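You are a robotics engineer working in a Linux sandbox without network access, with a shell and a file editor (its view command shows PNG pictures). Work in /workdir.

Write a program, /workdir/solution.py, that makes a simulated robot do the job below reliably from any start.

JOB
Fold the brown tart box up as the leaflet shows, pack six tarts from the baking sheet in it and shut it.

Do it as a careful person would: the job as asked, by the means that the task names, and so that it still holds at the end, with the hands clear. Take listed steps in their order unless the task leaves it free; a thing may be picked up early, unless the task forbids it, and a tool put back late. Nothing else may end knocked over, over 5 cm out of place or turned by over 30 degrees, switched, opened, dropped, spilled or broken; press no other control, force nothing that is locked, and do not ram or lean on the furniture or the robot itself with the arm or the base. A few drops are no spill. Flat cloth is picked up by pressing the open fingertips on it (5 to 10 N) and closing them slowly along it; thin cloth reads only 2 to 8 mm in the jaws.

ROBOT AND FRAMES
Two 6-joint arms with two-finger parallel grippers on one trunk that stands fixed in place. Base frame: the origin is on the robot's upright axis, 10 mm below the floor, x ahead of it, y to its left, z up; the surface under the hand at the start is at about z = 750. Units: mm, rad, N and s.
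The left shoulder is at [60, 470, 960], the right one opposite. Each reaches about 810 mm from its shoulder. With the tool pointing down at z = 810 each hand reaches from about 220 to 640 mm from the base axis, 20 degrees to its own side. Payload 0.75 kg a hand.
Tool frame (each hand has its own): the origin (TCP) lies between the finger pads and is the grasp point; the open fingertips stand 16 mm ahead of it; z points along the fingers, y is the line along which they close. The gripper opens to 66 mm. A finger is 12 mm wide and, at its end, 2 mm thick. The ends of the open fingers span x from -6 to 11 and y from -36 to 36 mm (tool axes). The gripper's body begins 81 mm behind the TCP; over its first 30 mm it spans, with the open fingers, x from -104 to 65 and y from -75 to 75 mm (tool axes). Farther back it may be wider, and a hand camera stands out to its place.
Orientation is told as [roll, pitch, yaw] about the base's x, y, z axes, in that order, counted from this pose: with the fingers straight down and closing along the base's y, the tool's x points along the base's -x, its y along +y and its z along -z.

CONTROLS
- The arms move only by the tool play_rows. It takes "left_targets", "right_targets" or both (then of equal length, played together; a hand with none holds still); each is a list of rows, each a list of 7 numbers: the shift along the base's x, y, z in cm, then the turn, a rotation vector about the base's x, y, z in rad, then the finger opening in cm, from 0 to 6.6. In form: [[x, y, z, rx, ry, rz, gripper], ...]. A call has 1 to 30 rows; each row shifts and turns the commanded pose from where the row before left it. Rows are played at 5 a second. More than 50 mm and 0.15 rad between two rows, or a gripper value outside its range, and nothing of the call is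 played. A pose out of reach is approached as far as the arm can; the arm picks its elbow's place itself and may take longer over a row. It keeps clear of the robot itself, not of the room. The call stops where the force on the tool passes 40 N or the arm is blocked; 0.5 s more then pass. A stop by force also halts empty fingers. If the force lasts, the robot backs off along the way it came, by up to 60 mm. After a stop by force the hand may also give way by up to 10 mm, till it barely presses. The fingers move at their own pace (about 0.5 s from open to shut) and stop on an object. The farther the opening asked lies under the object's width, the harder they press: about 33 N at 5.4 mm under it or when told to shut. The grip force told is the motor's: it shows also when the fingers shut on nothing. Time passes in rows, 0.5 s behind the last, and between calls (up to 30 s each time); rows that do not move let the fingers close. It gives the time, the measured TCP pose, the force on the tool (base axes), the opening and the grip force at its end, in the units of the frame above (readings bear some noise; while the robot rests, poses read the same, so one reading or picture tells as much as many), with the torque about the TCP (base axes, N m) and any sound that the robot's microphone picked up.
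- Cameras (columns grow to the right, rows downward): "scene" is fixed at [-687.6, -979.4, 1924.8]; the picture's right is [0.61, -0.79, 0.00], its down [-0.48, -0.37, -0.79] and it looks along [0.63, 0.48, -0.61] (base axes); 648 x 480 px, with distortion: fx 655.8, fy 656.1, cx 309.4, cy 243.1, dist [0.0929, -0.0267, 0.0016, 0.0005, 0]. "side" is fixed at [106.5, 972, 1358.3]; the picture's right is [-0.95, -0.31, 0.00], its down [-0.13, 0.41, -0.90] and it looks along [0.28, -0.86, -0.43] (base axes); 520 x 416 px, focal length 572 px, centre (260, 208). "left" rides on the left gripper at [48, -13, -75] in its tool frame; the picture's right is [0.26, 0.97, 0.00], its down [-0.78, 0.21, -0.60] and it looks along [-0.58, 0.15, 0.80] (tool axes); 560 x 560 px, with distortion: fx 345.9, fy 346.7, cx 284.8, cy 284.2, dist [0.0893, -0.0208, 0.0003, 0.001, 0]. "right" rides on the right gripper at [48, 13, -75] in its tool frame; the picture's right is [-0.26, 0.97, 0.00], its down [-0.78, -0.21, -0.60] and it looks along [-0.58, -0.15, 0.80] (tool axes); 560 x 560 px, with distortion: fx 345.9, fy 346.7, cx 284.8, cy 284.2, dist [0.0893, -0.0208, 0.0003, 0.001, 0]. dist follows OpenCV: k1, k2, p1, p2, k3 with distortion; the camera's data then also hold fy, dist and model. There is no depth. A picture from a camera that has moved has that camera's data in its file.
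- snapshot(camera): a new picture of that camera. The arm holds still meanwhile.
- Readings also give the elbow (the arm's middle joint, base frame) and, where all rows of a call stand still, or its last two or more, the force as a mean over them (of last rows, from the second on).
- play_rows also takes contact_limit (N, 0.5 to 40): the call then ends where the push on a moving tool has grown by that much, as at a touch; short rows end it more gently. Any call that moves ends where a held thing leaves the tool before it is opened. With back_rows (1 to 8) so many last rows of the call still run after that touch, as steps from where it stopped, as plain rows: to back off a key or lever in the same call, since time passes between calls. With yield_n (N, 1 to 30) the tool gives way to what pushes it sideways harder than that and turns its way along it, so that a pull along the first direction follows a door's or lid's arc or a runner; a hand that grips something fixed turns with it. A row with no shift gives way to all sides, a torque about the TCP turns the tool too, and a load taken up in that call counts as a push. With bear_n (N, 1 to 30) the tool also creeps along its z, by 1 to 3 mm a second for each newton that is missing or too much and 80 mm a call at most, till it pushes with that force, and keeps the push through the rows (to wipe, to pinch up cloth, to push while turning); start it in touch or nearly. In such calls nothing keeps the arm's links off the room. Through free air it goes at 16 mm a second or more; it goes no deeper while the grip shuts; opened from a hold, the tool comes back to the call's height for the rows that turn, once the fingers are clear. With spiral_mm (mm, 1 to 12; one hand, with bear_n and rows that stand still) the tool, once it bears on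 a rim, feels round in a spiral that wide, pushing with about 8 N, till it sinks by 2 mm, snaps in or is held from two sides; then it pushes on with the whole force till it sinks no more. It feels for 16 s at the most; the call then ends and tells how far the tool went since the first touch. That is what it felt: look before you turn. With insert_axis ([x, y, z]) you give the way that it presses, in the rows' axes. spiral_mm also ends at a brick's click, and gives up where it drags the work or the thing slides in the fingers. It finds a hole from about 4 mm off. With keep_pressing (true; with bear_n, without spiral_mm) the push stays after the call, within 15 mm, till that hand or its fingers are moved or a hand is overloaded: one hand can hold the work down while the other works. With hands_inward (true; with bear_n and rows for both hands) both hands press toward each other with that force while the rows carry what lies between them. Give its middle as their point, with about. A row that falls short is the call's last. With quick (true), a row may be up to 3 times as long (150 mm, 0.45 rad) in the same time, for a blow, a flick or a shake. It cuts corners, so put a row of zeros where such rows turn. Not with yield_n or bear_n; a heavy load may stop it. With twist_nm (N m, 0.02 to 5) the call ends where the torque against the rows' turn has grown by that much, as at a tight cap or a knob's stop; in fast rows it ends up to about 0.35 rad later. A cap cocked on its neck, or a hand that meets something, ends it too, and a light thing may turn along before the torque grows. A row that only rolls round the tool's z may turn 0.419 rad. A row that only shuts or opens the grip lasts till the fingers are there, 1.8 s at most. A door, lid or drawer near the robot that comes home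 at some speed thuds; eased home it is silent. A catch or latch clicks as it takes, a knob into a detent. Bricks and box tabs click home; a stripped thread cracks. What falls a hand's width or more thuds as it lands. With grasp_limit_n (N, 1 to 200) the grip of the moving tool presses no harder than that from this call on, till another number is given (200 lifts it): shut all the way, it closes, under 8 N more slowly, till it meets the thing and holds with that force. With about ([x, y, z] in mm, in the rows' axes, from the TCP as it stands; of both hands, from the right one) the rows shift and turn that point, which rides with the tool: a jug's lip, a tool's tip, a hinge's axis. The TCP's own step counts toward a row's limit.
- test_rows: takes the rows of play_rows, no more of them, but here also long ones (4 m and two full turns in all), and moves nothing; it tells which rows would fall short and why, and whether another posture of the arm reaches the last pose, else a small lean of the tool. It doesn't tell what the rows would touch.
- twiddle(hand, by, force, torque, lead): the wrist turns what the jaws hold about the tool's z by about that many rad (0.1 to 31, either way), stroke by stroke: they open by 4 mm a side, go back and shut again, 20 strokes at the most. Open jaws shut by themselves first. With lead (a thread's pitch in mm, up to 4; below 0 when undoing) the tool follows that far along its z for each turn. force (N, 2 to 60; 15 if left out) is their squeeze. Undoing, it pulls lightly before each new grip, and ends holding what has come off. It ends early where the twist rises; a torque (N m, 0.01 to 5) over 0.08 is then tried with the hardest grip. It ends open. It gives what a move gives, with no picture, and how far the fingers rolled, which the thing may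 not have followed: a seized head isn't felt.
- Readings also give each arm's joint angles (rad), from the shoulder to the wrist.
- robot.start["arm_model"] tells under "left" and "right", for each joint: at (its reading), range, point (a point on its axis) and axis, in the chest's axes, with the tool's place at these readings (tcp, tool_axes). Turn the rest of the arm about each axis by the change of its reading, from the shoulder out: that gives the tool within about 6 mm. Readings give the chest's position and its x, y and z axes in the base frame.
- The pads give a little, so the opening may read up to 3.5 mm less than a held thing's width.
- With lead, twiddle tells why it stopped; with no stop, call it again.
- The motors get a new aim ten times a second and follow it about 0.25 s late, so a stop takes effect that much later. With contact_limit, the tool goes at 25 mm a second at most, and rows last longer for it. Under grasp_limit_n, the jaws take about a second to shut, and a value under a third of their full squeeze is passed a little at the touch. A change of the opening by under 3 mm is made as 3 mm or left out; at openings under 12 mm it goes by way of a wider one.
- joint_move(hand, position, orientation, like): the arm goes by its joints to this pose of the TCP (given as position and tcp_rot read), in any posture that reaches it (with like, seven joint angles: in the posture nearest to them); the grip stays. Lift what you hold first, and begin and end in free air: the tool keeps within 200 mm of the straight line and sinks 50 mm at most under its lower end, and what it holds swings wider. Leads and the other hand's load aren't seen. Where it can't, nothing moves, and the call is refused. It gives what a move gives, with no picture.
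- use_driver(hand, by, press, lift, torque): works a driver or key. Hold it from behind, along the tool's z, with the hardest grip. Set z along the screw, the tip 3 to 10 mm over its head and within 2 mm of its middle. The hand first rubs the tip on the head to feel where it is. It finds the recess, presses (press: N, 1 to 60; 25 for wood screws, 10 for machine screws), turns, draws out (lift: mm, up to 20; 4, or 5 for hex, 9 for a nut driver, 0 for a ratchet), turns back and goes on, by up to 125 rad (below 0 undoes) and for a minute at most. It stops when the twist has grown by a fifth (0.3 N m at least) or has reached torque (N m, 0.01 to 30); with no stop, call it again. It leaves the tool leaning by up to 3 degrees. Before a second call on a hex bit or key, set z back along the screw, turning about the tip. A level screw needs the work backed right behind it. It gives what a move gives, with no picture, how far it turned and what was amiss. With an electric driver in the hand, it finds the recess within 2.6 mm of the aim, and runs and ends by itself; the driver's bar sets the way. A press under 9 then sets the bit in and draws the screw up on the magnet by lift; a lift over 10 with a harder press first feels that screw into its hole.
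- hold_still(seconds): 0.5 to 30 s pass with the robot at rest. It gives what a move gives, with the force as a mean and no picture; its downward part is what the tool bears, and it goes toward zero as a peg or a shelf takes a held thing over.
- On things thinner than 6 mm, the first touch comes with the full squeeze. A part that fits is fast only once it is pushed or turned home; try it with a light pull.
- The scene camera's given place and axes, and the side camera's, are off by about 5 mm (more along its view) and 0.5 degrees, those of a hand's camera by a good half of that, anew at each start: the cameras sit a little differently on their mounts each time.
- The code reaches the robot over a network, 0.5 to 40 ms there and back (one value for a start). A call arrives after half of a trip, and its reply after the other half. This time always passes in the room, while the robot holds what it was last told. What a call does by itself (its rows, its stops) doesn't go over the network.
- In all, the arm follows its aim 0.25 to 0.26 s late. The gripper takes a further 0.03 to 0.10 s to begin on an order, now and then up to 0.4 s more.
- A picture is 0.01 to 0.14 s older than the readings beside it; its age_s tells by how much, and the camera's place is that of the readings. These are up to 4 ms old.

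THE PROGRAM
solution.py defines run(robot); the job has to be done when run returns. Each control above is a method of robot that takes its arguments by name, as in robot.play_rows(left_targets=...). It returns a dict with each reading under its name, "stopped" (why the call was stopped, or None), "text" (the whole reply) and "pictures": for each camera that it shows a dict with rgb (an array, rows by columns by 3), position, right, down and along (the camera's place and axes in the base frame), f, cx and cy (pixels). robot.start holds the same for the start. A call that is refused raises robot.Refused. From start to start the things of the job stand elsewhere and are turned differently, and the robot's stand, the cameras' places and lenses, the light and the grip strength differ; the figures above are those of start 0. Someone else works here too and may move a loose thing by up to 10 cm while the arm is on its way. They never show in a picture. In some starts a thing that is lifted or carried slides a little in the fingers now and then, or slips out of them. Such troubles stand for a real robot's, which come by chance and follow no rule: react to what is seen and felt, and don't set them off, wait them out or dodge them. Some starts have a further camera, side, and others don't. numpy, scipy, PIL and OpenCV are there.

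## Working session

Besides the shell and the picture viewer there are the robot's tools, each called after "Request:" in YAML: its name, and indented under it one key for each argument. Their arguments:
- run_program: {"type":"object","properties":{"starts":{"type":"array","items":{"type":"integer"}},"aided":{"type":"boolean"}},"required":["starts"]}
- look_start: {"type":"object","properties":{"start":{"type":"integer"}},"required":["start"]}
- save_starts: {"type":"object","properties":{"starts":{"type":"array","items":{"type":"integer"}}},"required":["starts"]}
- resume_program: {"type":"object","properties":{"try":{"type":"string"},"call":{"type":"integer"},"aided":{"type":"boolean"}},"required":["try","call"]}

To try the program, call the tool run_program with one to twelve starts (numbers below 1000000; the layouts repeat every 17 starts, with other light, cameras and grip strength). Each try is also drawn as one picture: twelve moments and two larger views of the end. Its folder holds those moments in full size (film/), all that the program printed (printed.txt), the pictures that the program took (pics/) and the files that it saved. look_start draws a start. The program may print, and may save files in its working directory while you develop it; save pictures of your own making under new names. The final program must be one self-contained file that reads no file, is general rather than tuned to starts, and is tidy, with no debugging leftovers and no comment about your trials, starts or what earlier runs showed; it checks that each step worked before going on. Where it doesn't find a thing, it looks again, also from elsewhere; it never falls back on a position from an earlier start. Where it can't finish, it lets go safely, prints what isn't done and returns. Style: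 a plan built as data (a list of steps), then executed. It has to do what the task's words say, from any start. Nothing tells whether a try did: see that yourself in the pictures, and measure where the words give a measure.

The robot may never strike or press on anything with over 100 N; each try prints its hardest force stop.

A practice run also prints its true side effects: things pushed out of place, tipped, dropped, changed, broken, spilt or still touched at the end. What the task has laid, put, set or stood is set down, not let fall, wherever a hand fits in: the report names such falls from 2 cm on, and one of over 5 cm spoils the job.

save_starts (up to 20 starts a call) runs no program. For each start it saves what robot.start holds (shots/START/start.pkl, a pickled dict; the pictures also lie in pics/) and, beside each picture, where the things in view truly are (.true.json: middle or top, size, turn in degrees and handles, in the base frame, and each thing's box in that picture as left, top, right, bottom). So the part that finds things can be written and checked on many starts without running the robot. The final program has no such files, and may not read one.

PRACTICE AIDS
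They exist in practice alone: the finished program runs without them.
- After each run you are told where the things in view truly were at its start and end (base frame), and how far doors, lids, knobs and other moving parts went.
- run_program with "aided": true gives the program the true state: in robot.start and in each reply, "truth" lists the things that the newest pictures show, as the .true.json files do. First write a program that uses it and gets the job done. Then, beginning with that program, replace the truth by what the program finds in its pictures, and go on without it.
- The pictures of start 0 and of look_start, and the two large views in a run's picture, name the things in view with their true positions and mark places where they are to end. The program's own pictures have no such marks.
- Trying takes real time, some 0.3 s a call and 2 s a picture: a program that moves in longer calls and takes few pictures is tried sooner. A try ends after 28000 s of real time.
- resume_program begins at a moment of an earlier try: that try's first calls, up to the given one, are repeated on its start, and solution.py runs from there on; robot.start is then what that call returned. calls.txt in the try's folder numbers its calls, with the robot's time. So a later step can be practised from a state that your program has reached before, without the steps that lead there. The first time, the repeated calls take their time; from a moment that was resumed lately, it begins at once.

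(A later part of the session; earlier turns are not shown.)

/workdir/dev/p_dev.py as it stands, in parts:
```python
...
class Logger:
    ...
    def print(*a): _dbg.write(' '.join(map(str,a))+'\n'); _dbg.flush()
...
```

```bash
cd /workdir && cat src/h_tarts.py; cat dev/s.sh dev/det.sh dev/ed.py; cat dev/sum.py
```

```text
# ---------------------------------------------------------------- the tarts

TART_RADIUS, TART_TOP, TART_GRIP, BOX_HEIGHT, CARRYING_HEIGHT = 27.0, 25.0, 3.0, 55.0, 64.0
SLOTS = np.array([(x, y, TART_TOP - 2) for y in (-34, 26) for x in (59, -59, 0)])


def likeness_to_tart(view, grid, cell, in_box):
    """How clearly, on most sides, the picture shows a tart round each point of the grid: in the box by its bright rim,
    elsewhere by being more orange than its surroundings."""
    red, green, blue = cv2.split(view.rgb)
    ridges = cv2.dilate(cv2.morphologyEx(np.log(green + 20), cv2.MORPH_TOPHAT, np.ones((7, 7))), np.ones((3, 3)))
    seen, orange, ridges = view.sample(grid, (red - blue) / (red + blue + 60), ridges)
    seen = cv2.erode(np.float32(seen & (unit(view.eye - grid)[..., 2] > 0.6)), np.ones((5, 5)))
    orange = cv2.GaussianBlur(orange, (0, 0), 1.2 / cell)

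    def rings(image, *radii):
        return np.array([[cv2.warpAffine(image, np.c_[np.eye(2), -radius / cell * heading(way)[:2]], image.shape[::-1])
                          for way in np.arange(0, 360, 22.5)] for radius in radii])

    sides = np.where(in_box, 0.6 * (rings(ridges, 22.5, 25).max(0) - rings(ridges, 12, 15).mean(0)),
                     rings(orange, 18.5, 21.5).max(0) - rings(orange, 27, 31).min(0))
    in_view = rings(seen, 18, 31).min(0) > 0.99
    return np.where(in_view.sum(0) >= 13, np.sort(np.where(in_view, sides, 1), 0)[1:7].mean(0), np.nan)


def tarts_in(views, box, centre, span, cell=2.0):
    """The middles of the tarts' tops that the pictures show round the centre, the clearest first."""
    steps = np.arange(-span, span + 1, cell)
    grid = vec(*centre[:2], box.origin[2] + TART_TOP) + np.stack(np.meshgrid(steps, steps, 0, indexing="ij"), -1)[:, :, 0]
    local = box.local(grid)
    in_box, on_card = within_walls(local) > 16, (np.abs(local + 110 * Y) < (125, 215, 100)).all(-1)
    maps = np.reshape([likeness_to_tart(view, grid, cell, in_box) for view in views], (-1, *in_box.shape))
    likeness, tarts = np.nansum(maps, 0) / np.maximum(np.isfinite(maps).sum(0), 1) * (in_box | ~on_card), []
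    SCORES.clear()  # DEV
    while likeness.max() > 0.065:
        peak = grid[np.unravel_index(likeness.argmax(), likeness.shape)]
        near = np.linalg.norm(grid - peak, axis=-1) < 40
        tarts.append(np.average(grid[near], 0, np.maximum(likeness[near] - 0.7 * likeness.max(), 0)))
        SCORES.append(likeness.max())  # DEV
        likeness[near] = 0
    return np.reshape(tarts, (-1, 3))
SCORES = []  # DEV


def tart_grip(top, yaw, tilt, gap):
    R = tool(yaw, tilt, yaw)
    return Pose(top + (11 - abs(tilt) / 15) * R[:, 2], R, gap)


def within_walls(points):
    """How far points in the box's frame lie inside its walls."""
    return np.minimum(105 - np.abs(points[..., 0]), 75 - np.abs(points[..., 1] + 1.5))


def packing_and_shutting(angles, tilt):
    """The moves that decide where the box has to stand, if the hand may lean so far to reach its back row."""
    grips = [tart_grip(slot, -60 if slot[0] >= 0 else -85, tilt if slot[1] < 0 else tilt - 16, 60) for slot in SLOTS]
    return [Move("left", [pose]) for grip in grips for pose in (grip, grip.up(CARRYING_HEIGHT))] + shut_lid(angles)


class Packer(Folder):
    """Finds the tarts and sets them in the box with the left hand."""

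    def bring_near(self):
        """Put the box as near to the left hand as there is room for."""
        for tilt in (22, 28, 34, 40):
            with contextlib.suppress(Failed):
                self.prepare(lambda angles: packing_and_shutting(angles, tilt))
                return self.park(self.right)
        raise Failed("the left hand cannot reach into the box")

    def view_of(self, target, side):
        """A picture of the spot from a little to one side, or None if the left hand cannot get there."""
        way = target - self.left.shoulder
        yaw = np.degrees(np.arctan2(way[1], way[0])) + 15 * side
        poses = [aimed(target + 190 * Z - short * heading(yaw) + 40 * side * heading(yaw - 90), target, yaw)
                 for short in range(50, 300, 30)]
        return next(self.views_from(self.left, [pose for pose in poses if self.comfortable(self.left, pose)][:2]), None)

    def packed_tarts(self, set_down):
        """The tarts in the box; one that was set down there and is not made out is taken to be at its slot."""
        views = list(filter(None, [self.view_of(self.box.origin, side) for side in (-1, 1)]))
        if not self.glance(self.left, {}):
            self.look({})
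            self.bring_near()
            views = list(filter(None, [self.view_of(self.box.origin, side) for side in (-1, 1)]))
        tarts = tarts_in(views, self.box, self.box.origin, 150)
        tarts = tarts[within_walls(self.box.local(tarts)) > 0]
        self.report_tarts(tarts)  # DEV
        slots = self.slots()[sorted(set_down)]
        unseen = slots[cdist(slots, tarts).min(1, initial=1000) > 35]
        return np.r_[tarts, unseen[:max(len(set_down) - len(tarts), 0)]]

    def loose_tarts(self, tried):
        """The tarts outside the box: look at the sheet, and farther round till one is seen that has not been tried."""
        sheet = self.room.grid[self.room.from_sheet < 0].mean(0)
        between, views = (sheet + self.box.origin) / 2, []
        for targets in ([sheet] * 2, [sheet + 110 * heading(way) for way in (-90, 0, 90, 180)],
                        [between + 170 * heading(way) for way in (0, 180)]):
            views += filter(None, map(self.view_of, targets, itertools.cycle((-1, 1))))
            tarts = tarts_in(views, self.box, between, 400)
            tarts = tarts[np.minimum(self.room.at(self.room.from_edge, tarts), self.room.at(self.room.from_leaflet, tarts)) > 12]
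            dbg('  loose', len(tarts), *[f'{x*100:.0f}' for x in SCORES])  # DEV
            if (cdist(tarts, tried) > 15).all(1).any():
                break
        return tarts

    def slots(self):
        return self.box.origin + SLOTS @ turn(Z, self.box.yaw).T

    def fit_of(self, grip, others):
        """How much room, up to 5 mm, the left hand has in this grip on a tart."""
        try:
            postures = [self.left.solve(pose, USUAL_POSTURE) for pose in (grip, grip.up(CARRYING_HEIGHT))]
        except Unreachable:
            return -1000
        points = grip.p + np.r_[HAND_BODY, finger(grip.gap, 1, step=4), finger(grip.gap, -1, step=4)] @ grip.R.T
        local = self.box.local(points)
        walls = within_walls(local) if within_walls(self.box.local(grip.p)) > 0 else -10 - within_walls(local)
        beside = cdist(points[:, :2], others[:, :2]).min(1, initial=1000) - TART_RADIUS
        return min(5, *[self.left.ease(q) / 4 for q in postures], self.clearance(self.left, postures[0], grip.gap, 0),
                   np.maximum(walls, local[:, 2] - BOX_HEIGHT).min() + 5, np.maximum(beside, local[:, 2] - TART_TOP).min())

    def grips(self, tart, slot, others):
        """The hand's yaw at the tart and at the slot, and the tilt that it keeps on the way."""
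        options = []
        for tilt in range(-6, 43, 3):
            fits, yaws = zip(*[max((self.fit_of(tart_grip(top, yaw, tilt, gap), others) - abs(yaw + 50) / 100, yaw)
                                   for yaw in range(-140, 41, 10)) for top, gap in ((tart, 66), (slot, 61))])
            options.append((min(fits) - abs(tilt) / 10, *yaws, tilt))
        fit, *angles = max(options)
        dbg('  grips', tart[:2].round(), round(fit), angles)  # DEV
        if fit < -8:
            raise Unreachable
        return angles

    def lower(self, pose, move):
        """Bring the hand down to the pose, making up for what it is off on the way."""
        move(pose.up(26), 7)
        move(pose.moved(np.clip(self.left.goal.p - self.left.tips().p, -6, 6)), 4)

    def carry(self, pose, speed):
        """Move the tart in the jaws; a stop ends that only if the tart is gone or the stop comes again."""
        for _ in range(3):
            with contextlib.suppress(Stopped):
                self.left.goal = replace(self.left.goal, gap=0)
                self.glide(self.left, replace(pose, gap=0), speed=speed, holding=True, grasp_limit_n=TART_GRIP)
                if self.left.gap > TART_RADIUS:
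                    return
            if self.left.gap < TART_RADIUS:
                break
        raise Stopped("the tart cannot be carried on")

    def transfer(self, tart, slot, others):
        """Take a tart, after a look from close by, and set it down at the slot."""
        arm, (first_yaw, last_yaw, tilt) = self.left, self.grips(tart, slot, others)
        self.travel(arm, tart_grip(tart, first_yaw, tilt, 66).back(75))
        seen = [each for each in tarts_in([self.picture(arm)], self.box, tart, 70, 1) if np.linalg.norm(each - tart) < 20]
        if not seen:
            raise Stopped("the tart is not where it was")
        tart = seen[0]
        self.lower(tart_grip(tart, first_yaw, tilt, 66), lambda pose, speed: self.glide(arm, pose, speed=speed))
        held = (tart - arm.tips().p) @ arm.goal.R * (1, 0, 1)
        self.carry(arm.goal, 40)
        self.take(self.robot.hold_still(seconds=1))
        dbg('  held', tart[:2].round(), held.round(), 'gap', arm.gap, arm.grip, f'{SCORES[-1]:.2f}')  # DEV
        self.empty, way = False, []
        for top, yaw in zip(np.linspace(tart, slot, 40), np.linspace(first_yaw, last_yaw, 40)):
            R = tool(yaw, tilt, yaw)
            way.append(Pose(top - R @ held, R, 0))
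        outside = [pose for pose in way if within_walls(self.box.local(pose.p)) < -50][-1:]
        for pose in (way[0].up(32), *[pose.up(height) for pose in outside for height in (32, CARRYING_HEIGHT)]):
            self.carry(pose, 12)
        if not outside:
            self.carry(way[0].up(CARRYING_HEIGHT), 12)
        self.carry(way[-1].up(CARRYING_HEIGHT), 12)
        self.lower(way[-1], self.carry)
        dbg('  set', self.box.local(arm.tips().p + arm.tips().R @ held).round(), 'gap', arm.gap, arm.grip)  # DEV
        free = replace(arm.goal, gap=min(arm.gap + 10, 66))
        self.glide(arm, free, free, speed=40)
        self.glide(arm, free.up(20), free.up(CARRYING_HEIGHT), speed=6)

    def pack(self):
        """Set tarts in the free slots, those that lie astray in the box first, till all six are in their places."""
        self.bring_near()
        set_down, tried = set(), np.empty((0, 3))
        for _ in range(18):
            tarts = self.packed_tarts(set_down)
            waiting = np.flatnonzero((cdist(tarts, self.slots()).min(1) > 16) & (cdist(tarts, tried) > 10).all(1))
            if not len(waiting):
                if len(tarts) >= len(SLOTS):
                    return
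                loose = self.loose_tarts(tried)
                waiting, tarts = np.argsort((cdist(loose, tried) < 15).sum(1), kind="stable"), np.r_[loose, tarts]
            for number in waiting[:1]:
                others, tried = np.delete(tarts, number, 0), np.r_[tried, tarts[[number]]]
                space = cdist(self.slots(), others).min(1, initial=2 * TART_RADIUS - 6)
                try:
                    if space.max() > 2 * TART_RADIUS - 14:
                        self.transfer(tarts[number], self.slots()[space.argmax()], others)
                        set_down.add(space.argmax())
                except (Stopped, Unreachable) as why:
                    dbg('  !! tart:', repr(why))  # DEV
                    self.back_off()
        raise Failed("not all six tarts are seen in the box")
cd /workdir; python3 dev/sum.py ${1:--} ${2:-1} ${3:-99} | sed 's/ OFF([^)]*)//g; s/mv([^)]*)/mv/g; s/^\([0-9]*\)#[0-9]*:/[\1]/; s/ real.*//' | tr '\n' ' ' | sed 's/== /\n/g; s/c2=//g; s/ c3=/\//g' | cut -c1-${4:-900}; echo
# det.sh run from_call to_call
awk -v a=$2 -v b=$3 '{ if (match($0,/#[0-9]+/)) n=substr($0,RSTART+1,RLENGTH-1)+0; if (n>=a && n<=b) print }' /workdir/runs/$1/det.txt | tr -s ' ' | sed 's/\.0,/,/g; s/\.0\]/]/g; s/\. / /g; s/\.\]/]/g; s/\[ /[/g; s/-0 /0 /g; s/-0\]/0]/g' | cut -c1-150
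"""ed(file, old, new): exact replacement that must match once; cut(file, start, end, new)"""
import glob
def _p(f): return glob.glob(f'/workdir/src/{f}_*.py')[0] if len(f)==1 else '/workdir/'+f
def ed(f,old,new,n=1):
    s=open(_p(f)).read(); assert s.count(old)==n or (n==0 and old in s),(f,s.count(old),old[:70]); open(_p(f),'w').write(s.replace(old,new))
def cut(f,a,b,new):
    s=open(_p(f)).read(); assert s.count(a)==1,(f,s.count(a),a); i=s.index(a); j=s.index(b,i+len(a)) if b else len(s); open(_p(f),'w').write(s[:i]+new+s[j:])
"""sum.py [NNN] [from [to]]: one line per step"""
import sys,glob,re,os
n=sys.argv[1] if len(sys.argv)>1 and sys.argv[1]!='-' else sorted(os.listdir('/workdir/runs'))[-1][:3]
lo=int(sys.argv[2]) if len(sys.argv)>2 else 0; hi=int(sys.argv[3]) if len(sys.argv)>3 else 99
for d in sorted(glob.glob(f'/workdir/runs/{n}*')):
    print('==',d[14:]); out=[]; k=-1
    for l in open(d+'/dbg.txt'):
        l=re.sub(r' +',' ',l.strip())
        if m:=re.match(r'-- (\d+) .* #(\d+) t=(\d+)',l):
            k=int(m[1])
            if lo<=k<=hi: out.append(f'\n{k}#{m[2]}:')
            continue
        if not lo<=k<=hi and not l.startswith(('end','FAILED')): continue
        if m:=re.match(r'#(\d+) look \[(.*?)\] (-?\d+) (\d+)/(\d+) ?(?:off \[ ?(\S+) (\S+) ?\] (\S+))?(.*)',l):
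            s=m[9].strip(); s=re.sub(r'(\w+)=(-?\d+)\((-?\d+)\)',lambda x:f'{x[1]}={x[3]}' if abs(int(x[2])-int(x[3]))<4 else x[0],s)
            if k>14: s=re.sub(r' ?c[23]=\S+','',s).strip()
            if m[6] and (max(abs(float(m[6])),abs(float(m[7])))>7.5 or abs(float(m[8]))>1.5): s+=f' OFF({m[6]},{m[7]},{m[8]})'
            if int(m[4])<.65*int(m[5]): s+=f' {m[4]}/{m[5]}'
            out.append(s+';')
        elif l.startswith('glance'):
            m=re.search(r'(\d+)/(\d+)',l)
            if int(m[1])<.3*int(m[2])-3: out.append('gl'+m[0])
        elif m:=re.match(r'place (\S+) -> (\S+) \[ ?(\S+) (\S+) ?\] (\S+) (\w+)',l): out.append(f'mv({m[1]}>{m[2]} {float(m[3]):.0f},{float(m[4]):.0f},{m[5]})' if m[6]=='True' else f'stay({m[1]})')
        elif 'TEXT' in l:
            m=re.search(r'(\d+(?:\.\d)?) N',l); c=l.split()[0]
            if 'left the tool' in l: continue
            out.append(f'{c}!{m[1]}N' if m and 'stop' in l else f'{c} '+l.split('TEXT')[1].strip()[:40])
        elif m:=re.match(r'#\d+ tarts (\d+)',l): out.append('T'+m[1])
        elif l.startswith(('grips','held','set [','loose')): continue
        elif l.startswith('!! tart'): out.append('TART:'+l[18:50])
        elif l.startswith('!!'): out.append('BACK' if 'force' in l else 'BACK'+l[20:45])
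        else: out.append(l)
    print(' '.join(out).strip())
```

```bash
cd /workdir && grep -E '^-- (1[4-9]|2)' runs/071_start27/dbg.txt | tr '\n' ';'; echo; a=$(grep -E '^-- 19' runs/071_start27/dbg.txt | sed 's/.*#\([0-9]*\).*/\1/'); b=$(grep -E '^-- 22' runs/071_start27/dbg.txt | sed 's/.*#\([0-9]*\).*/\1/'); sh dev/det.sh 071_start27 $a $b; sh dev/s.sh 071 1 99 700
```

```text
-- 2 fold the near side up #230 t=435;-- 14 roll the inner wall over the ears #752 t=1412;-- 15 take the tray as locked #828 t=1556;-- 16 fold the far wing up #828 t=1556;-- 17 fold the near wing up #910 t=1723;-- 18 fold the flap up #974 t=1829;-- 19 press the far back ear in #1114 t=2070;-- 20 press the near back ear in #1133 t=2108;-- 21 fold the back wall up #1152 t=2147;-- 22 pack six tarts #1192 t=2225;-- 23 shut the lid #1402 t=2548;
#1114 look [423 -19] 0 510/540 off [-3 -1] 0 c2=90(80) c3=90(98) flap=54(53)
-- 19 press the far back ear in #1114 t=2070
 #1116 l0 [-48 79 108] e [2 0 0] z [108.4 108.4] F [-6 9 0] g 40/40 0 c3=99
 glance [0.8 -1.1] 0.1 94/138 off [-2 -2] 0
 #1119 l1 [-51 79 17] e [-1 1 -1] z [17 17.2] F [1 0 3] g 40/40 0 
 #1120 l2 [-50 79 17] e [0 0 -1] z [17.2 17.3] F [-2 2 4] g 8/0 33 c2=81 c3=100
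 #1121 r3 [82 -98 115] e [-1 0 1] z [114.9 114.9] F [-10 -7 0] g 0/0 23 
 #1122 r4 [90 -50 35] e [2 -2 1] z [35.3 35.3] F [-13 -11 2] g 0/0 23 FBE=162 box=(427,-18,0)
 #1124 r5 [81 -93 127] e [1 -1 3] z [127 127] F [2 1 -5] g 0/0 23 FBE=95 box=(427,-18,1)
 #1125 l6 [-51 79 17] e [-1 0 -1] z [17.2 17.3] F [0 1 2] g 40/40 0 c2=79 box=(427,-18,0)
 #1126 l7 [-51 77 87] e [-1 -1 -1] z [87.2 87.3] F [0 0 -6] g 40/40 0 
#1133 look [424 -18] 0 410/428 off [-3 0] 0 c2=90(79) c3=90(100) FBE=95(95)
-- 20 press the near back ear in #1133 t=2108
 #1135 l0 [-49 79 108] e [1 0 0] z [108.1 108.1] F [-7 9 1] g 40/40 0 
 glance [-0.1 -1.7] 0.2 94/138 off [-3 -2] 1
 #1138 l1 [-51 79 17] e [-1 1 -1] z [16.8 17 ] F [1 0 3] g 40/40 0 
 #1139 l2 [-51 79 17] e [-1 1 -1] z [16.8 16.8] F [-1 0 2] g 8/0 33 c3=101 box=(427,-17,0)
 #1140 r3 [-83 -97 117] e [0 2 3] z [117 117] F [-5 -6 0] g 0/0 23 box=(427,-17,1)
 #1141 r4 [-84 -50 36] e [3 -2 2] z [36.3 36.3] F [-1 -4 2] g 0/0 23 NBE=161
 #1143 r5 [-79 -92 126] e [0 0 2] z [126.5 126.5] F [0 0 -6] g 0/0 23 NBE=93
 #1144 l6 [-52 79 17] e [-2 0 -1] z [16.8 17 ] F [0 -1 3] g 40/40 0 c2=78
 #1145 l7 [-51 78 89] e [-1 -1 1] z [88.9 89 ] F [0 -1 -6] g 40/40 0 
#1152 look [424 -17] 1 512/594 off [-3 0] 0 c2=90(78) c3=90(101) NBE=93(93)
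-- 21 fold the back wall up #1152 t=2147
 place -1000 -> 24 [360 -90] 0 True
 #1153 r0 [-105 40 86] e [1 0 2] z [85.3 86.1] F [-7 -13 0] g 45/45 0 
 glance [-0.5 1.1] -0.0 69/89 off [-3 1] -0
 #1156 r1 [-106 39 26] e [0 -1 2] z [25.5 26.5] F [1 2 3] g 45/45 0 
 #1157 r2 [-107 37 22] e [-1 -3 -2] z [21.7 21.8] F [0 0 2] g 2/0 21 box=(426,-17,1)
 #1158 r3 [-170 -30 26] e [0 1 3] z [26.3 26.4] F [5 11 -5] g 2/0 20 box=(363,-85,0,1)
 #1160 r4 [-172 -31 26] e [-1 0 3] z [25.7 26.8] F [5 8 -4] g 45/45 0 box=(363,-86,0)
 #1161 r5 [-171 -30 86] e [-1 1 3] z [85.8 86.8] F [0 -1 -6] g 45/45 0 
#1167 look [360 -86] 0 449/512 off [-3 0] 0 c2=90(78) c3=90(101) c4=-0(-0)
 #1169 l0 [-51 79 107] e [-1 1 -1] z [107.3 107.3] F [-6 12 1] g 40/40 0 
 glance [0.2 -1.5] 0.1 94/139 off [-3 -1] 0
 #1172 l1 [-51 80 18] e [-1 1 0] z [17.5 17.6] F [1 -3 4] g 40/40 0 
 #1173 l2 [-50 81 16] e [0 2 -2] z [15.9 15.9] F [-1 2 3] g 8/0 33 c3=103 box=(363,-84,0)
 #1174 r3 [103 -241 112] e [1 0 2] z [111.5 111.6] F [-7 0 2] g 40/40 0 c3=102
 glance [0.3 1.1] -0.5 151/156 off [-3 -2] -0
 #1177 r4 [104 -202 26] e [2 0 3] z [26.4 26.6] F [-7 -2 3] g 40/40 0 
 #1178 r5 [105 -201 25] e [3 1 2] z [25.1 25.1] F [-2 -1 2] g 2/0 14 c3=103 FW=90 box=(364,-83,1)
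 #1179 r6 [107 -94 127] e [5 -5 3] z [126.8 126.8] F [-11 -15 0] g 2/0 14 c2=76 c3=104 lid=11 FW=88 box=(365,-83,1,1)
 #1181 r7 [103 -175 83] e [1 1 2] z [83.5 83.5] F [11 5 -3] g 2/0 13 lid=0 FW=90 box=(363,-84,0)
 #1182 r8 [103 -175 84] e [1 1 3] z [83.9 83.9] F [9 5 -4] g 36/36 0 
 #1183 r9 [103 -187 201] e [0 1 1] z [201.1 201.3] F [1 1 -6] g 36/36 0 
 #1184 l10 [-52 79 16] e [-1 2 -2] z [15.6 15.8] F [0 0 3] g 40/40 0 c2=75
 #1185 l11 [-49 79 89] e [1 0 1] z [88.8 88.8] F [0 0 -6] g 40/40 0 
#1192 look [360 -84] 0 420/469 off [-3 0] 0 c2=90(75) c3=90(104) c4=26(26)
-- 22 pack six tarts #1192 t=2225
 place -1000 -> 24 [360 -30] 0 True

071_start19 [1] FS=0; FS=2; FS=10; FS=35; FS=80; FS=89 FBE=1(-24);  [2] mv NS=0; NS=5(0); mv NS=5(0); NS=5(0); NS=0; mv NS=0; mv NS=5(0); NS=7(2); NS=26(22); #400!40N BACK NS=35; mv NS=35; #427!41N BACK NS=35; NS=81; NS=89;  [3] mv FFE=-21; FFE=75;  [4] mv NFE=-24; NFE=95(87);  [5] FBE=84;  [6] mv NBE=-18; NBE=86;  [7] 17(7)/-3(6); 27(11)/1(15);  [8] 22(8)/-1(18); 31(8)/2(26); 23(8)/11(30); 26(8)/11(33);  [9] 32(11)/35(57);  [10] 32(12)/59(79);  [11] c1=20 46(12)/47(80); c1=36 30(12)/62(80);  [12] 40(12)/54(80) NS=90;  [13] mv 44(12)/50(80) FS=74; 50(12)/47(79) FS=88;  [14] mv c1=32 31(12)/62(79); gl2/96 BACK('the box has moved') #883 heard: thud c1=48 44(12)/71(80) 0/677; c1=48 44(12)/71(80
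071_start21 [1] FS=0; FS=4(0); FS=0; FS=0; FS=0; FS=0; FS=0; FS=0; FS=0; FS=0; FS=0; FS=0; FS=0; FS=0; FS=0; FS=0; FS=0; FAILED the fold does not hold end #513 t=908 
071_start22 [1] mv FS=0; FS=0; FS=3; FS=22; FS=55(50); FS=81; FS=89;  [2] mv NS=0; NS=0; NS=4; NS=29; NS=56; mv NS=55 NW=7(0); NS=85;  [3] FFE=76;  [4] NFE=92(87) NW=8(0);  [5] #435!40N BACK FBE=-1(66) NFE=92(86) NW=8(1) 37/328; FBE=66 NW=8(1); mv FBE=66; FBE=84;  [6] NBE=83;  [7] mv 1/1; 6(2)/5(11); 20(3)/3(22);  [8] 22(2)/8(31); 14(2)/28(41);  [9] 12(4)/56(63);  [10] 26(5)/64(84);  [11] mv c1=-0 25(5)/64(84); c1=12(17) 46(5)/45(84); c1=27 37(5)/55(84); c1=46 34(5)/57(84);  [12] 27(5)/63(84) NS=86;  [13] 31(5)/58(84) FS=88;  [14] mv c1=40(44) 31(5)/61(84); #813 heard: click, click c1=90 89(80)/99 FFE=83(90) NFE=81(90);  [15]  [16] mv FW=1; FW=22; FW=56; FW=100;  [17] mv NW=1; NW=31; NW=84; 
071_start23 [1] FS=0; FS=0; FS=6; FS=23; mv FS=23; FS=53; FS=82;  [2] mv NS=0; mv NS=0; NS=0; NS=0; NS=0; NS=0; NS=0; mv NS=0; NS=0; NS=0; NS=0; NS=0; NS=0; mv NS=0; NS=0; NS=24; NS=44; NS=84;  [3] mv FFE=-10; #672!44N BACK FFE=77;  [4] mv NFE=-11; NS=87(77) NFE=20(79) 54/441; NFE=79;  [5] FBE=83;  [6] mv NBE=-11; NBE=82;  [7] mv 0/0; 13(7)/-2(5); 19(12)/4(13);  [8] mv 19(11)/6(13); 9/20; 9/27; 9/37;  [9] 21(12)/50(58);  [10] 29(13)/64(80);  [11] mv c1=-0 26(13)/67(79); c1=18 39(13)/55(80); c1=32 44(13)/51(79); mv c1=29 42(13)/51(79); c1=50 47(13)/39(71);  [12] 51(13)/36(71) NS=85;  [13] mv 32(13)/48(71) FS=75; 29(13)/58(71) FS=83;  [14] mv c1=47 13/71; #1147 heard: click, click c1=90 30(80)
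071_start24 [1] mv FS=0; FS=0; FS=1; FS=2; FS=11; FS=34; FS=83;  [2] mv NS=0; NS=0; NS=0; NS=0; NS=0; NS=0; NS=0; NS=0; NS=0; NS=0; NS=0; NS=0; NS=1; NS=0; NS=1; NS=1; mv NS=1; NS=1; NS=2; FAILED the fold does not hold end #684 t=1204 
071_start25 [1] mv FS=0; FS=0; FS=13; FS=35; FS=79; FS=87;  [2] mv NS=0; NS=26; NS=51; #290!45N BACK NS=86;  [3] FFE=79;  [4] #327!40N BACK NFE=5; NFE=86;  [5] FBE=82;  [6] NBE=84;  [7] mv 0/0; 16(6)/-1(9); 25(7)/5(24);  [8] 23(5)/12(31); 18(5)/27(41);  [9] 21(8)/49(63);  [10] 24(8)/67(83);  [11] c1=20 40(8)/53(83); c1=35 19(8)/72(82);  [12] 27(8)/64(82) FFE=89(79) NS=86;  [13] 27(8)/65(82) FS=88 FFE=91(82);  [14] mv c1=34 23(8)/67(82); gl8/89 BACK('the box has moved') c1=79(45) 70(8)/90(83) 9/501; c1=29(45) 18(8)/64(83) 174/401; c1=31(45) 17(8)/62(83) 156/360; c1=33(45) 16(8)/62(83) 188/404; FAILED the box is not to be seen end #703 t=1387 
071_start27 [1] mv FS=0; FS=2; FS=9; FS=30; mv FS=30; FS=73; FS=86;  [2] mv NS=0; NS=5; NS=24; NS=51; mv NS=50; NS=82;  [3] FFE=77;  [4] NS=93(78) NFE=39(68) 51/455; NFE=68; NFE=86;  [5] FBE=84;  [6] mv NBE=-2; NBE=81;  [7] 9/2; 23(17)/5;  [8] 15(11)/11; 20(10)/7(17); 21(10)/10(22); mv 23(10)/9(22); 17(9)/20(27);  [9] 39(18)/29(50);  [10] 47(20)/46(72);  [11] c1=16(21) 46(20)/48(72); c1=29 33(20)/60(72); mv c1=29 33(20)/58(72); c1=48;  [12] NS=83;  [13] FS=86;  [14] mv c1=45 20/71; #815 heard: click, click c1=90 69(81)/98 FFE=82(90);  [15]  [16] mv FW=0; FW=16; FW=45; FW=96;  [17] mv NW=0; NW=30; NW=87;  [18] flap=0; flap=0; flap=1; flap=1; flap=27; flap=53;  [19] FBE=95;  [20] NBE=93;  [21]
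071_start29  
071_start30 [1] mv FS=0; FS=7; FS=25; FS=25; FS=51; FS=51; FS=83;  [2] mv NS=0; NS=0; NS=24; NS=53; mv NS=52; NS=86;  [3] FFE=79;  [4] FBE=-2(-8) NS=87(72) NFE=26(82) 52/405; NFE=82;  [5] FBE=83;  [6] mv NBE=-16; NBE=82;  [7] 0/-0; 1/-6(-0); 8(0)/1(12); 16(0)/11(30);  [8] 5(0)/35(41); 9(0)/36(46);  [9] 16(1)/52(68);  [10] 20(1)/69(87);  [11] c1=18 12(2)/78(87); c1=31(35) 23(2)/69(87); c1=50 23(1)/65(83);  [12] 20(1)/67(83) NS=87;  [13] 21(1)/64(83) FS=84;  [14] mv c1=48 18(1)/67(83); c1=52 48(39)/69(78); #818 heard: click, click c1=90 74(79)/100 FFE=81(90) NFE=82(90);  [15]  [16] mv FW=0; FW=21; FW=52(48); FW=96;  [17] mv NW=0; NW=26; NW=86; NW=98;  [18] flap=1; flap=28; flap=54;  [19] FBE=9
071_start31 [1] FS=0; FS=0; FS=0; FS=0; FS=0; FS=0; FS=0; FS=0; FS=0; FS=0; FS=0; FS=0; FS=0; FS=0; FS=0; FS=1; mv FS=1; FS=0; FAILED the fold does not hold end #520 t=909 
071_start32 [1] FS=0; FS=0; mv FS=0; FS=0; FS=0; FS=0; FS=0; FS=0; FS=0; FS=2; FS=0; FS=2; FS=10; FS=32; FS=79;  [2] mv NS=0; NS=1; NS=26; NS=50; mv NS=49; #541!40N BACK NS=79; mv NS=78; NS=89;  [3] FFE=79;  [4] NFE=88;  [5] FBE=81;  [6] NBE=80;  [7] 11(6)/-0(5); 19(10)/4(15);  [8] 17(9)/13(23); 15(9)/26(34); 24(9)/19(37);  [9] 27(12)/44(60);  [10] 32(12)/62(81);  [11] c1=16(22) 48(12)/50(81); c1=35 28(12)/63(76);  [12] 39(12)/53(76) NS=90;  [13] c1=26(34) 59(12)/38(76) FS=80;  [14] mv c1=23(33) 75(12)/23(76); c1=41(45) 49(12)/45(76); #926!40N BACK c1=48 49(12)/44(82) NFE=95(88) 14/532; c1=48 49(12)/44(82) NFE=95(88) 15/540; c1=48 49(12)/45(82) NFE=95(88) 15/536; c1=48 49(12)/45(82) NFE=95(8
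071_start33 [1] FS=0; FS=15; mv FS=15; FS=38; FS=82;  [2] NS=2; NS=30; NS=81; NS=91;  [3] FFE=79;  [4] NFE=86;  [5] FBE=84 NFE=95(86);  [6] #364!46N BACK NBE=83;  [7] 7/4; 20(12)/5(11);  [8] 18(10)/9(18); 17(9)/15(24); 24(8)/13(29); 21(8)/17(30);  [9] 38(15)/33(57);  [10] 34(15)/59(78);  [11] c1=21 43(15)/51(78); c1=39;  [12] 27(15)/62(74) NS=90;  [13] 23(15)/67(74) FS=83 NFE=93(87);  [14] mv c1=36 22(15)/68(74); #654 heard: click, click c1=90 74(80)/102(98);  [15]  [16] mv FW=0; FW=18; FW=55(47); FW=94;  [17] mv NW=1; NW=33; NW=91;  [18] flap=0; flap=0; flap=0; flap=0; flap=0; flap=1; flap=3; flap=27; mv flap=27; flap=51;  [19] mv FBE=83; FBE=94(98);  [20] NBE=92;  [21] c4=26;  [22] stay(-1
```

```bash
cd /workdir && for s in 25 19 27; do a=$(grep -E '^-- 14' runs/071_start$s/dbg.txt | sed 's/.*#\([0-9]*\).*/\1/'); echo "== $s"; sh dev/det.sh 071_start$s $((a+16)) $((a+42)); done
```

```text
== 25
 #625 l0 [-97 199 193] e [0 0 1] z [193.4 193.4] F [-6 4 3] g 0/0 26 
 #626 r1 [10 105 75] e [-2 1 -1] z [73 76.5] F [1 2 3] g 66/66 0 
 glance [1.3 0.2] 0.0 136/141 off [-2 -2] -0
 #629 r2 [10 104 13] e [-2 0 -2] z [11.5 14.9] F [1 2 4] g 66/66 0 
 #630 r3 [12 96 2] e [0 0 1] z [-0.7 2.6] F [-4 -5 14] g 66/66 0 O [0 0 1.2]
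 #631 r4 [12 97 2] e [0 2 0] z [-0.9 2.1] F [1 6 13] g 63/62 0 
 #632 r5 [9 81 17] e [-3 -2 -2] z [2.8 28 ] F [3 8 15] g 45/44 0 c1=83 NFE=89 NS=85 FFE=88 FS=84 box=(440,-247,-8)
 #633 l6 [-74 56 75] e [-2 2 -4] z [74.7 74.7] F [-7 6 4] g 0/0 26 
 #634 l7 [-72 52 54] e [0 -2 2] z [54.5 54.5] F [-5 7 18] g 0/0 25 c2=12 c3=100
 #635 r8 [10 82 19] e [-2 -1 1] z [3.4 32.9] F [3 1 6] g 51/52 0 
 #636 r9 [11 38 166] e [-1 0 -2] z [145.3 183.6] F [1 1 -6] g 66/66 0 c1=79 NFE=88 box=(430,-257,-14)
 #637 r10 [61 73 113] e [-1 -2 -3] z [111.8 111.8] F [-11 -9 -1] g 59/58 0 c3=101
 glance [-0.5 0 ] -0.1 8/89 off [4 16] 4
 !! back off: Stopped('the box has moved')
#648 look [457 -240] -3 9/501 off [193 -60] 59 c1=79(45) c2=70(8) c3=90(83)
== 19
 #866 l0 [-97 199 191] e [0 0 -1] z [191.4 191.4] F [-6 5 2] g 0/0 24 
 #867 r1 [12 104 74] e [0 -1 -2] z [72.6 75.9] F [-4 -8 2] g 66/66 0 
 glance [1 0.2] -0.0 135/142 off [0 0] -0
 #870 r2 [12 101 11] e [0 -3 -4] z [8.9 12.7] F [-1 0 3] g 66/66 0 
 #871 r3 [14 99 4] e [2 2 3] z [-0.3 2.3] F [-3 -3 20] g 65/66 0 O [0 0 3.1]
 #872 r4 [13 99 4] e [1 2 0] z [-0.2 2.6] F [4 11 11] g 63/62 3 
 #873 r5 [12 81 18] e [0 -3 -3] z [2.8 27.6] F [-1 8 20] g 41/44 0 c1=89 NFE=90 NS=89 FFE=90 FS=85 box=(340,-284,-18)
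 #874 l6 [-74 54 77] e [-2 0 -2] z [77.1 77.1] F [-7 7 4] g 0/0 23 
 #875 l7 [-73 53 54] e [-1 -1 2] z [54.4 54.4] F [-1 1 16] g 0/0 24 c1=88 c2=16 c3=91 FFE=89 box=(340,-284,-19)
 #876 r8 [12 84 22] e [0 1 1] z [3.1 34.9] F [0 3 10] g 51/52 0 c2=17 c3=92
 #877 r9 [13 33 166] e [1 -2 -2] z [142.3 183.3] F [-1 0 -6] g 66/66 0 c1=77 c3=98 NFE=89 FFE=88 FS=86 box=(337,-296,-25,1)
 #878 r10 [63 72 117] e [1 -3 -1] z [113.4 113.5] F [-7 -7 0] g 59/58 0 box=(337,-296,-25)
 glance [0.5 0.1] 0.1 2/96 off [-2 15] 6
 !! back off: Stopped('the box has moved')
#883 TEXT heard: thud
#889 look [341 -281] -19 0/677 off [102 -519] 2 c1=46(48) c2=44(12) c3=71(80)
== 27
 #770 l0 [-96 199 193] e [1 0 1] z [192.5 192.5] F [-8 4 1] g 0/0 26 
 #771 r1 [13 96 87] e [1 1 0] z [85.4 89.1] F [-6 -11 0] g 66/66 0 
 glance [-1.2 1.3] 0.1 115/116 off [-4 1] 0
 #774 r2 [14 96 22] e [2 1 1] z [20.3 23.9] F [2 2 2] g 66/66 0 
 #775 r3 [14 89 2] e [2 2 1] z [-0.6 2.8] F [3 5 13] g 62/62 0 O [0 0 1.3]
 #776 r4 [14 89 3] e [2 2 0] z [-0.2 3.1] F [4 8 16] g 63/62 0 
 #777 r5 [13 85 6] e [1 1 0] z [2.9 6 ] F [5 12 12] g 55/56 0 c1=50 FS=85 box=(424,-220,-16)
 #778 r6 [12 79 8] e [0 -1 -1] z [2.9 10.5] F [5 13 16] g 50/51 0 c1=61 FFE=85 FS=84 box=(423,-223,-16)
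 #779 r7 [11 77 17] e [-1 -2 -1] z [3.7 28.1] F [4 11 19] g 53/55 0 c1=74 FFE=87 NFE=87 box=(423,-224,-15)
 #780 r8 [11 75 21] e [-1 -2 -2] z [3.6 35.7] F [2 9 20] g 54/56 0 c1=81 FFE=88 NFE=88 NS=82
 #781 l9 [-73 54 77] e [-1 0 -2] z [77 77] F [0 1 4] g 0/0 26 
 #782 l10 [-72 52 52] e [0 -2 0] z [52.3 52.3] F [-1 1 17] g 0/0 25 c2=24 c3=89 NS=84 box=(423,-224,-16)
 #783 r11 [12 78 25] e [0 0 2] z [3.9 42.8] F [0 1 6] g 63/64 0 
 #784 r12 [14 26 166] e [2 1 0] z [144.5 185.3] F [0 0 -6] g 66/66 0 c2=26 c3=88
 #785 r13 [64 76 115] e [2 2 -1] z [113.8 114.2] F [-12 -12 -1] g 59/58 0 
 glance [0.5 -1.3] -0.1 104/135 off [-3 6] 0
 #788 r14 [64 74 44] e [2 5 6] z [42.5 42.7] F [-5 -6 8] g 41/41 0 c1=84 c2=28 c3=101 FFE=89 FS=87 NFE=89 NS=87 box=(425,-222,-14,3)
 #789 l15 [-121 220 142] e [1 1 -2] z [142.5 142.5] F [8 -5 -5] g 0/0 26 c3=102 FS=88 NS=88 box=(424,-218,-15)
 #790 r16 [63 70 35] e [1 4 3] z [32.8 35 ] F [11 13 -4] g 33/33 2 c1=86 c2=29 c3=110
 #791 r17 [65 73 33] e [3 4 7] z [29.1 34.6] F [9 9 -1] g 31/32 2 c1=88 c2=30 c3=115 box=(426,-218,-15)
 #792 r18 [65 75 22] e [3 3 4] z [17.7 23.6] F [2 1 7] g 28/29 2 c1=90 c2=33 c3=124 FFE=90 NFE=90 NS=87 box=(426,-216,-15)
#793 TEXT stopped in row 1 (right hand): the held thing left the tool; the commanded pose is now the measured one
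 #794 r19 [64 75 20] e [2 1 3] z [16 21.4] F [6 7 0] g 25/25 4 c2=37 FBE=83 box=(425,-217,-15)
```

```bash
cd /workdir && ls runs/071_start32 runs/071_start32/film; ls runs/071_start32/pics | tail -5; a=$(grep -E '^-- 14' runs/071_start32/dbg.txt | sed 's/.*#\([0-9]*\).*/\1/'); sh dev/det.sh 071_start32 908 935; sed -n '920,935p' runs/071_start32/calls.txt | cut -c1-160
```

```text
runs/071_start32:
calls.txt
dbg.txt
det.txt
film
film.png
key1.npy
key10.npy
key11.npy
key12.npy
key13.npy
key14.npy
key2.npy
key3.npy
key4.npy
key5.npy
key6.npy
key7.npy
key8.npy
key9.npy
log.pkl
pics
printed.txt
solution.py
state1.pkl
state10.pkl
state11.pkl
state12.pkl
state13.pkl
state14.pkl
state2.pkl
state3.pkl
state4.pkl
state5.pkl
state6.pkl
state7.pkl
state8.pkl
state9.pkl

runs/071_start32/film:
00_0s.png
01_49s.png
02_102s.png
03_170s.png
04_271s.png
05_425s.png
06_659s.png
07_820s.png
08_1015s.png
09_1253s.png
10_1545s.png
11_1808s.png
976_right.png
989_right.json
989_right.png
999_right.json
999_right.png
 #909 l0 [-98 201 190] e [-1 2 -2] z [189.7 189.7] F [-6 6 2] g 0/0 18 
 #910 r1 [13 97 81] e [1 0 0] z [79.2 82.6] F [-7 -7 0] g 66/66 0 
 glance [-1.7 0.7] -0.1 147/152 off [-1 4] -0
 #913 r2 [11 94 15] e [-1 -3 -3] z [13.6 17.4] F [1 1 5] g 66/66 0 
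 #914 r3 [11 90 1] e [-1 1 0] z [-0.7 2.7] F [-3 -4 16] g 65/66 0 O [0 0 -0.2]
 #915 r4 [11 91 1] e [-1 3 0] z [-0.6 2.4] F [2 6 17] g 62/62 0 
 #916 r5 [9 80 10] e [-3 2 -1] z [3 18.4] F [5 9 14] g 46/45 0 c1=76 FFE=85 FS=75 box=(439,-251,-8)
 #917 r6 [8 76 18] e [-4 -1 -2] z [3.4 33.6] F [3 9 24] g 51/53 0 NFE=89 c1=84 c3=74 FFE=94 FS=76 box=(439,-253,-7)
 #918 l7 [-74 54 77] e [-2 0 -2] z [76.5 76.5] F [-8 8 4] g 0/0 19 
 #919 l8 [-72 50 61] e [0 -4 9] z [60.7 60.7] F [2 -4 16] g 0/0 20 c1=87 c2=11 c3=79 FFE=98 FS=77
 #920 r9 [10 79 22] e [-2 1 1] z [3.6 40.4] F [1 1 14] g 59/61 0 c3=82 FS=78
 #921 r10 [13 27 165] e [1 1 0] z [144.3 185.8] F [1 1 -6] g 66/66 0 c1=86 c2=12 c3=88 FFE=97 FS=80 box=(439,-253,-8)
 #922 r11 [62 74 112] e [0 0 -2] z [112.5 112.6] F [-11 -9 0] g 58/58 0 c2=13 c3=91 FFE=96 FS=82
 glance [-2.1 -4.3] 0.0 97/134 off [-3 3] -0
 #925 r12 [63 70 50] e [1 1 14] z [50.4 50.5] F [0 0 25] g 42/41 3 c1=81 c2=20 FFE=90 FS=84 box=(440,-254,-7)
#926 TEXT stopped in row 8 (left hand): the force on the tool passed its limit at 40 N (the readings are from after the stop); the commanded
 !! back off: Stopped('stopped in row 8 (left hand): the force on the tool passed its limit at 40 N (the readings are from after the stop); the comman
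920 1643.7 s play_rows
921 1647.8 s play_rows
922 1650.2 s play_rows
923 1651.2 s hold_still
924 1651.2 s snapshot
925 1654.6 s play_rows
926 1656.5 s play_rows
927 1660.0 s play_rows
928 1663.8 s play_rows
929 1664.5 s joint_move
930 1668.5 s play_rows
931 1669.5 s joint_move
932 1672.1 s play_rows
933 1673.1 s hold_still
934 1673.1 s snapshot
935 1675.9 s play_rows
```

```bash
cd /workdir && python3 -c "
from PIL import Image
im=Image.open('runs/071_start32/film.png'); print(im.size)
a=Image.open('runs/071_start32/film/11_1808s.png'); print(a.size)
w,h=im.size
im.crop((0,int(h*0.55),w,h)).convert('RGB').save('/tmp/m.jpg',quality=90)
"
```

```text
(1280, 1000)
(640, 400)
```

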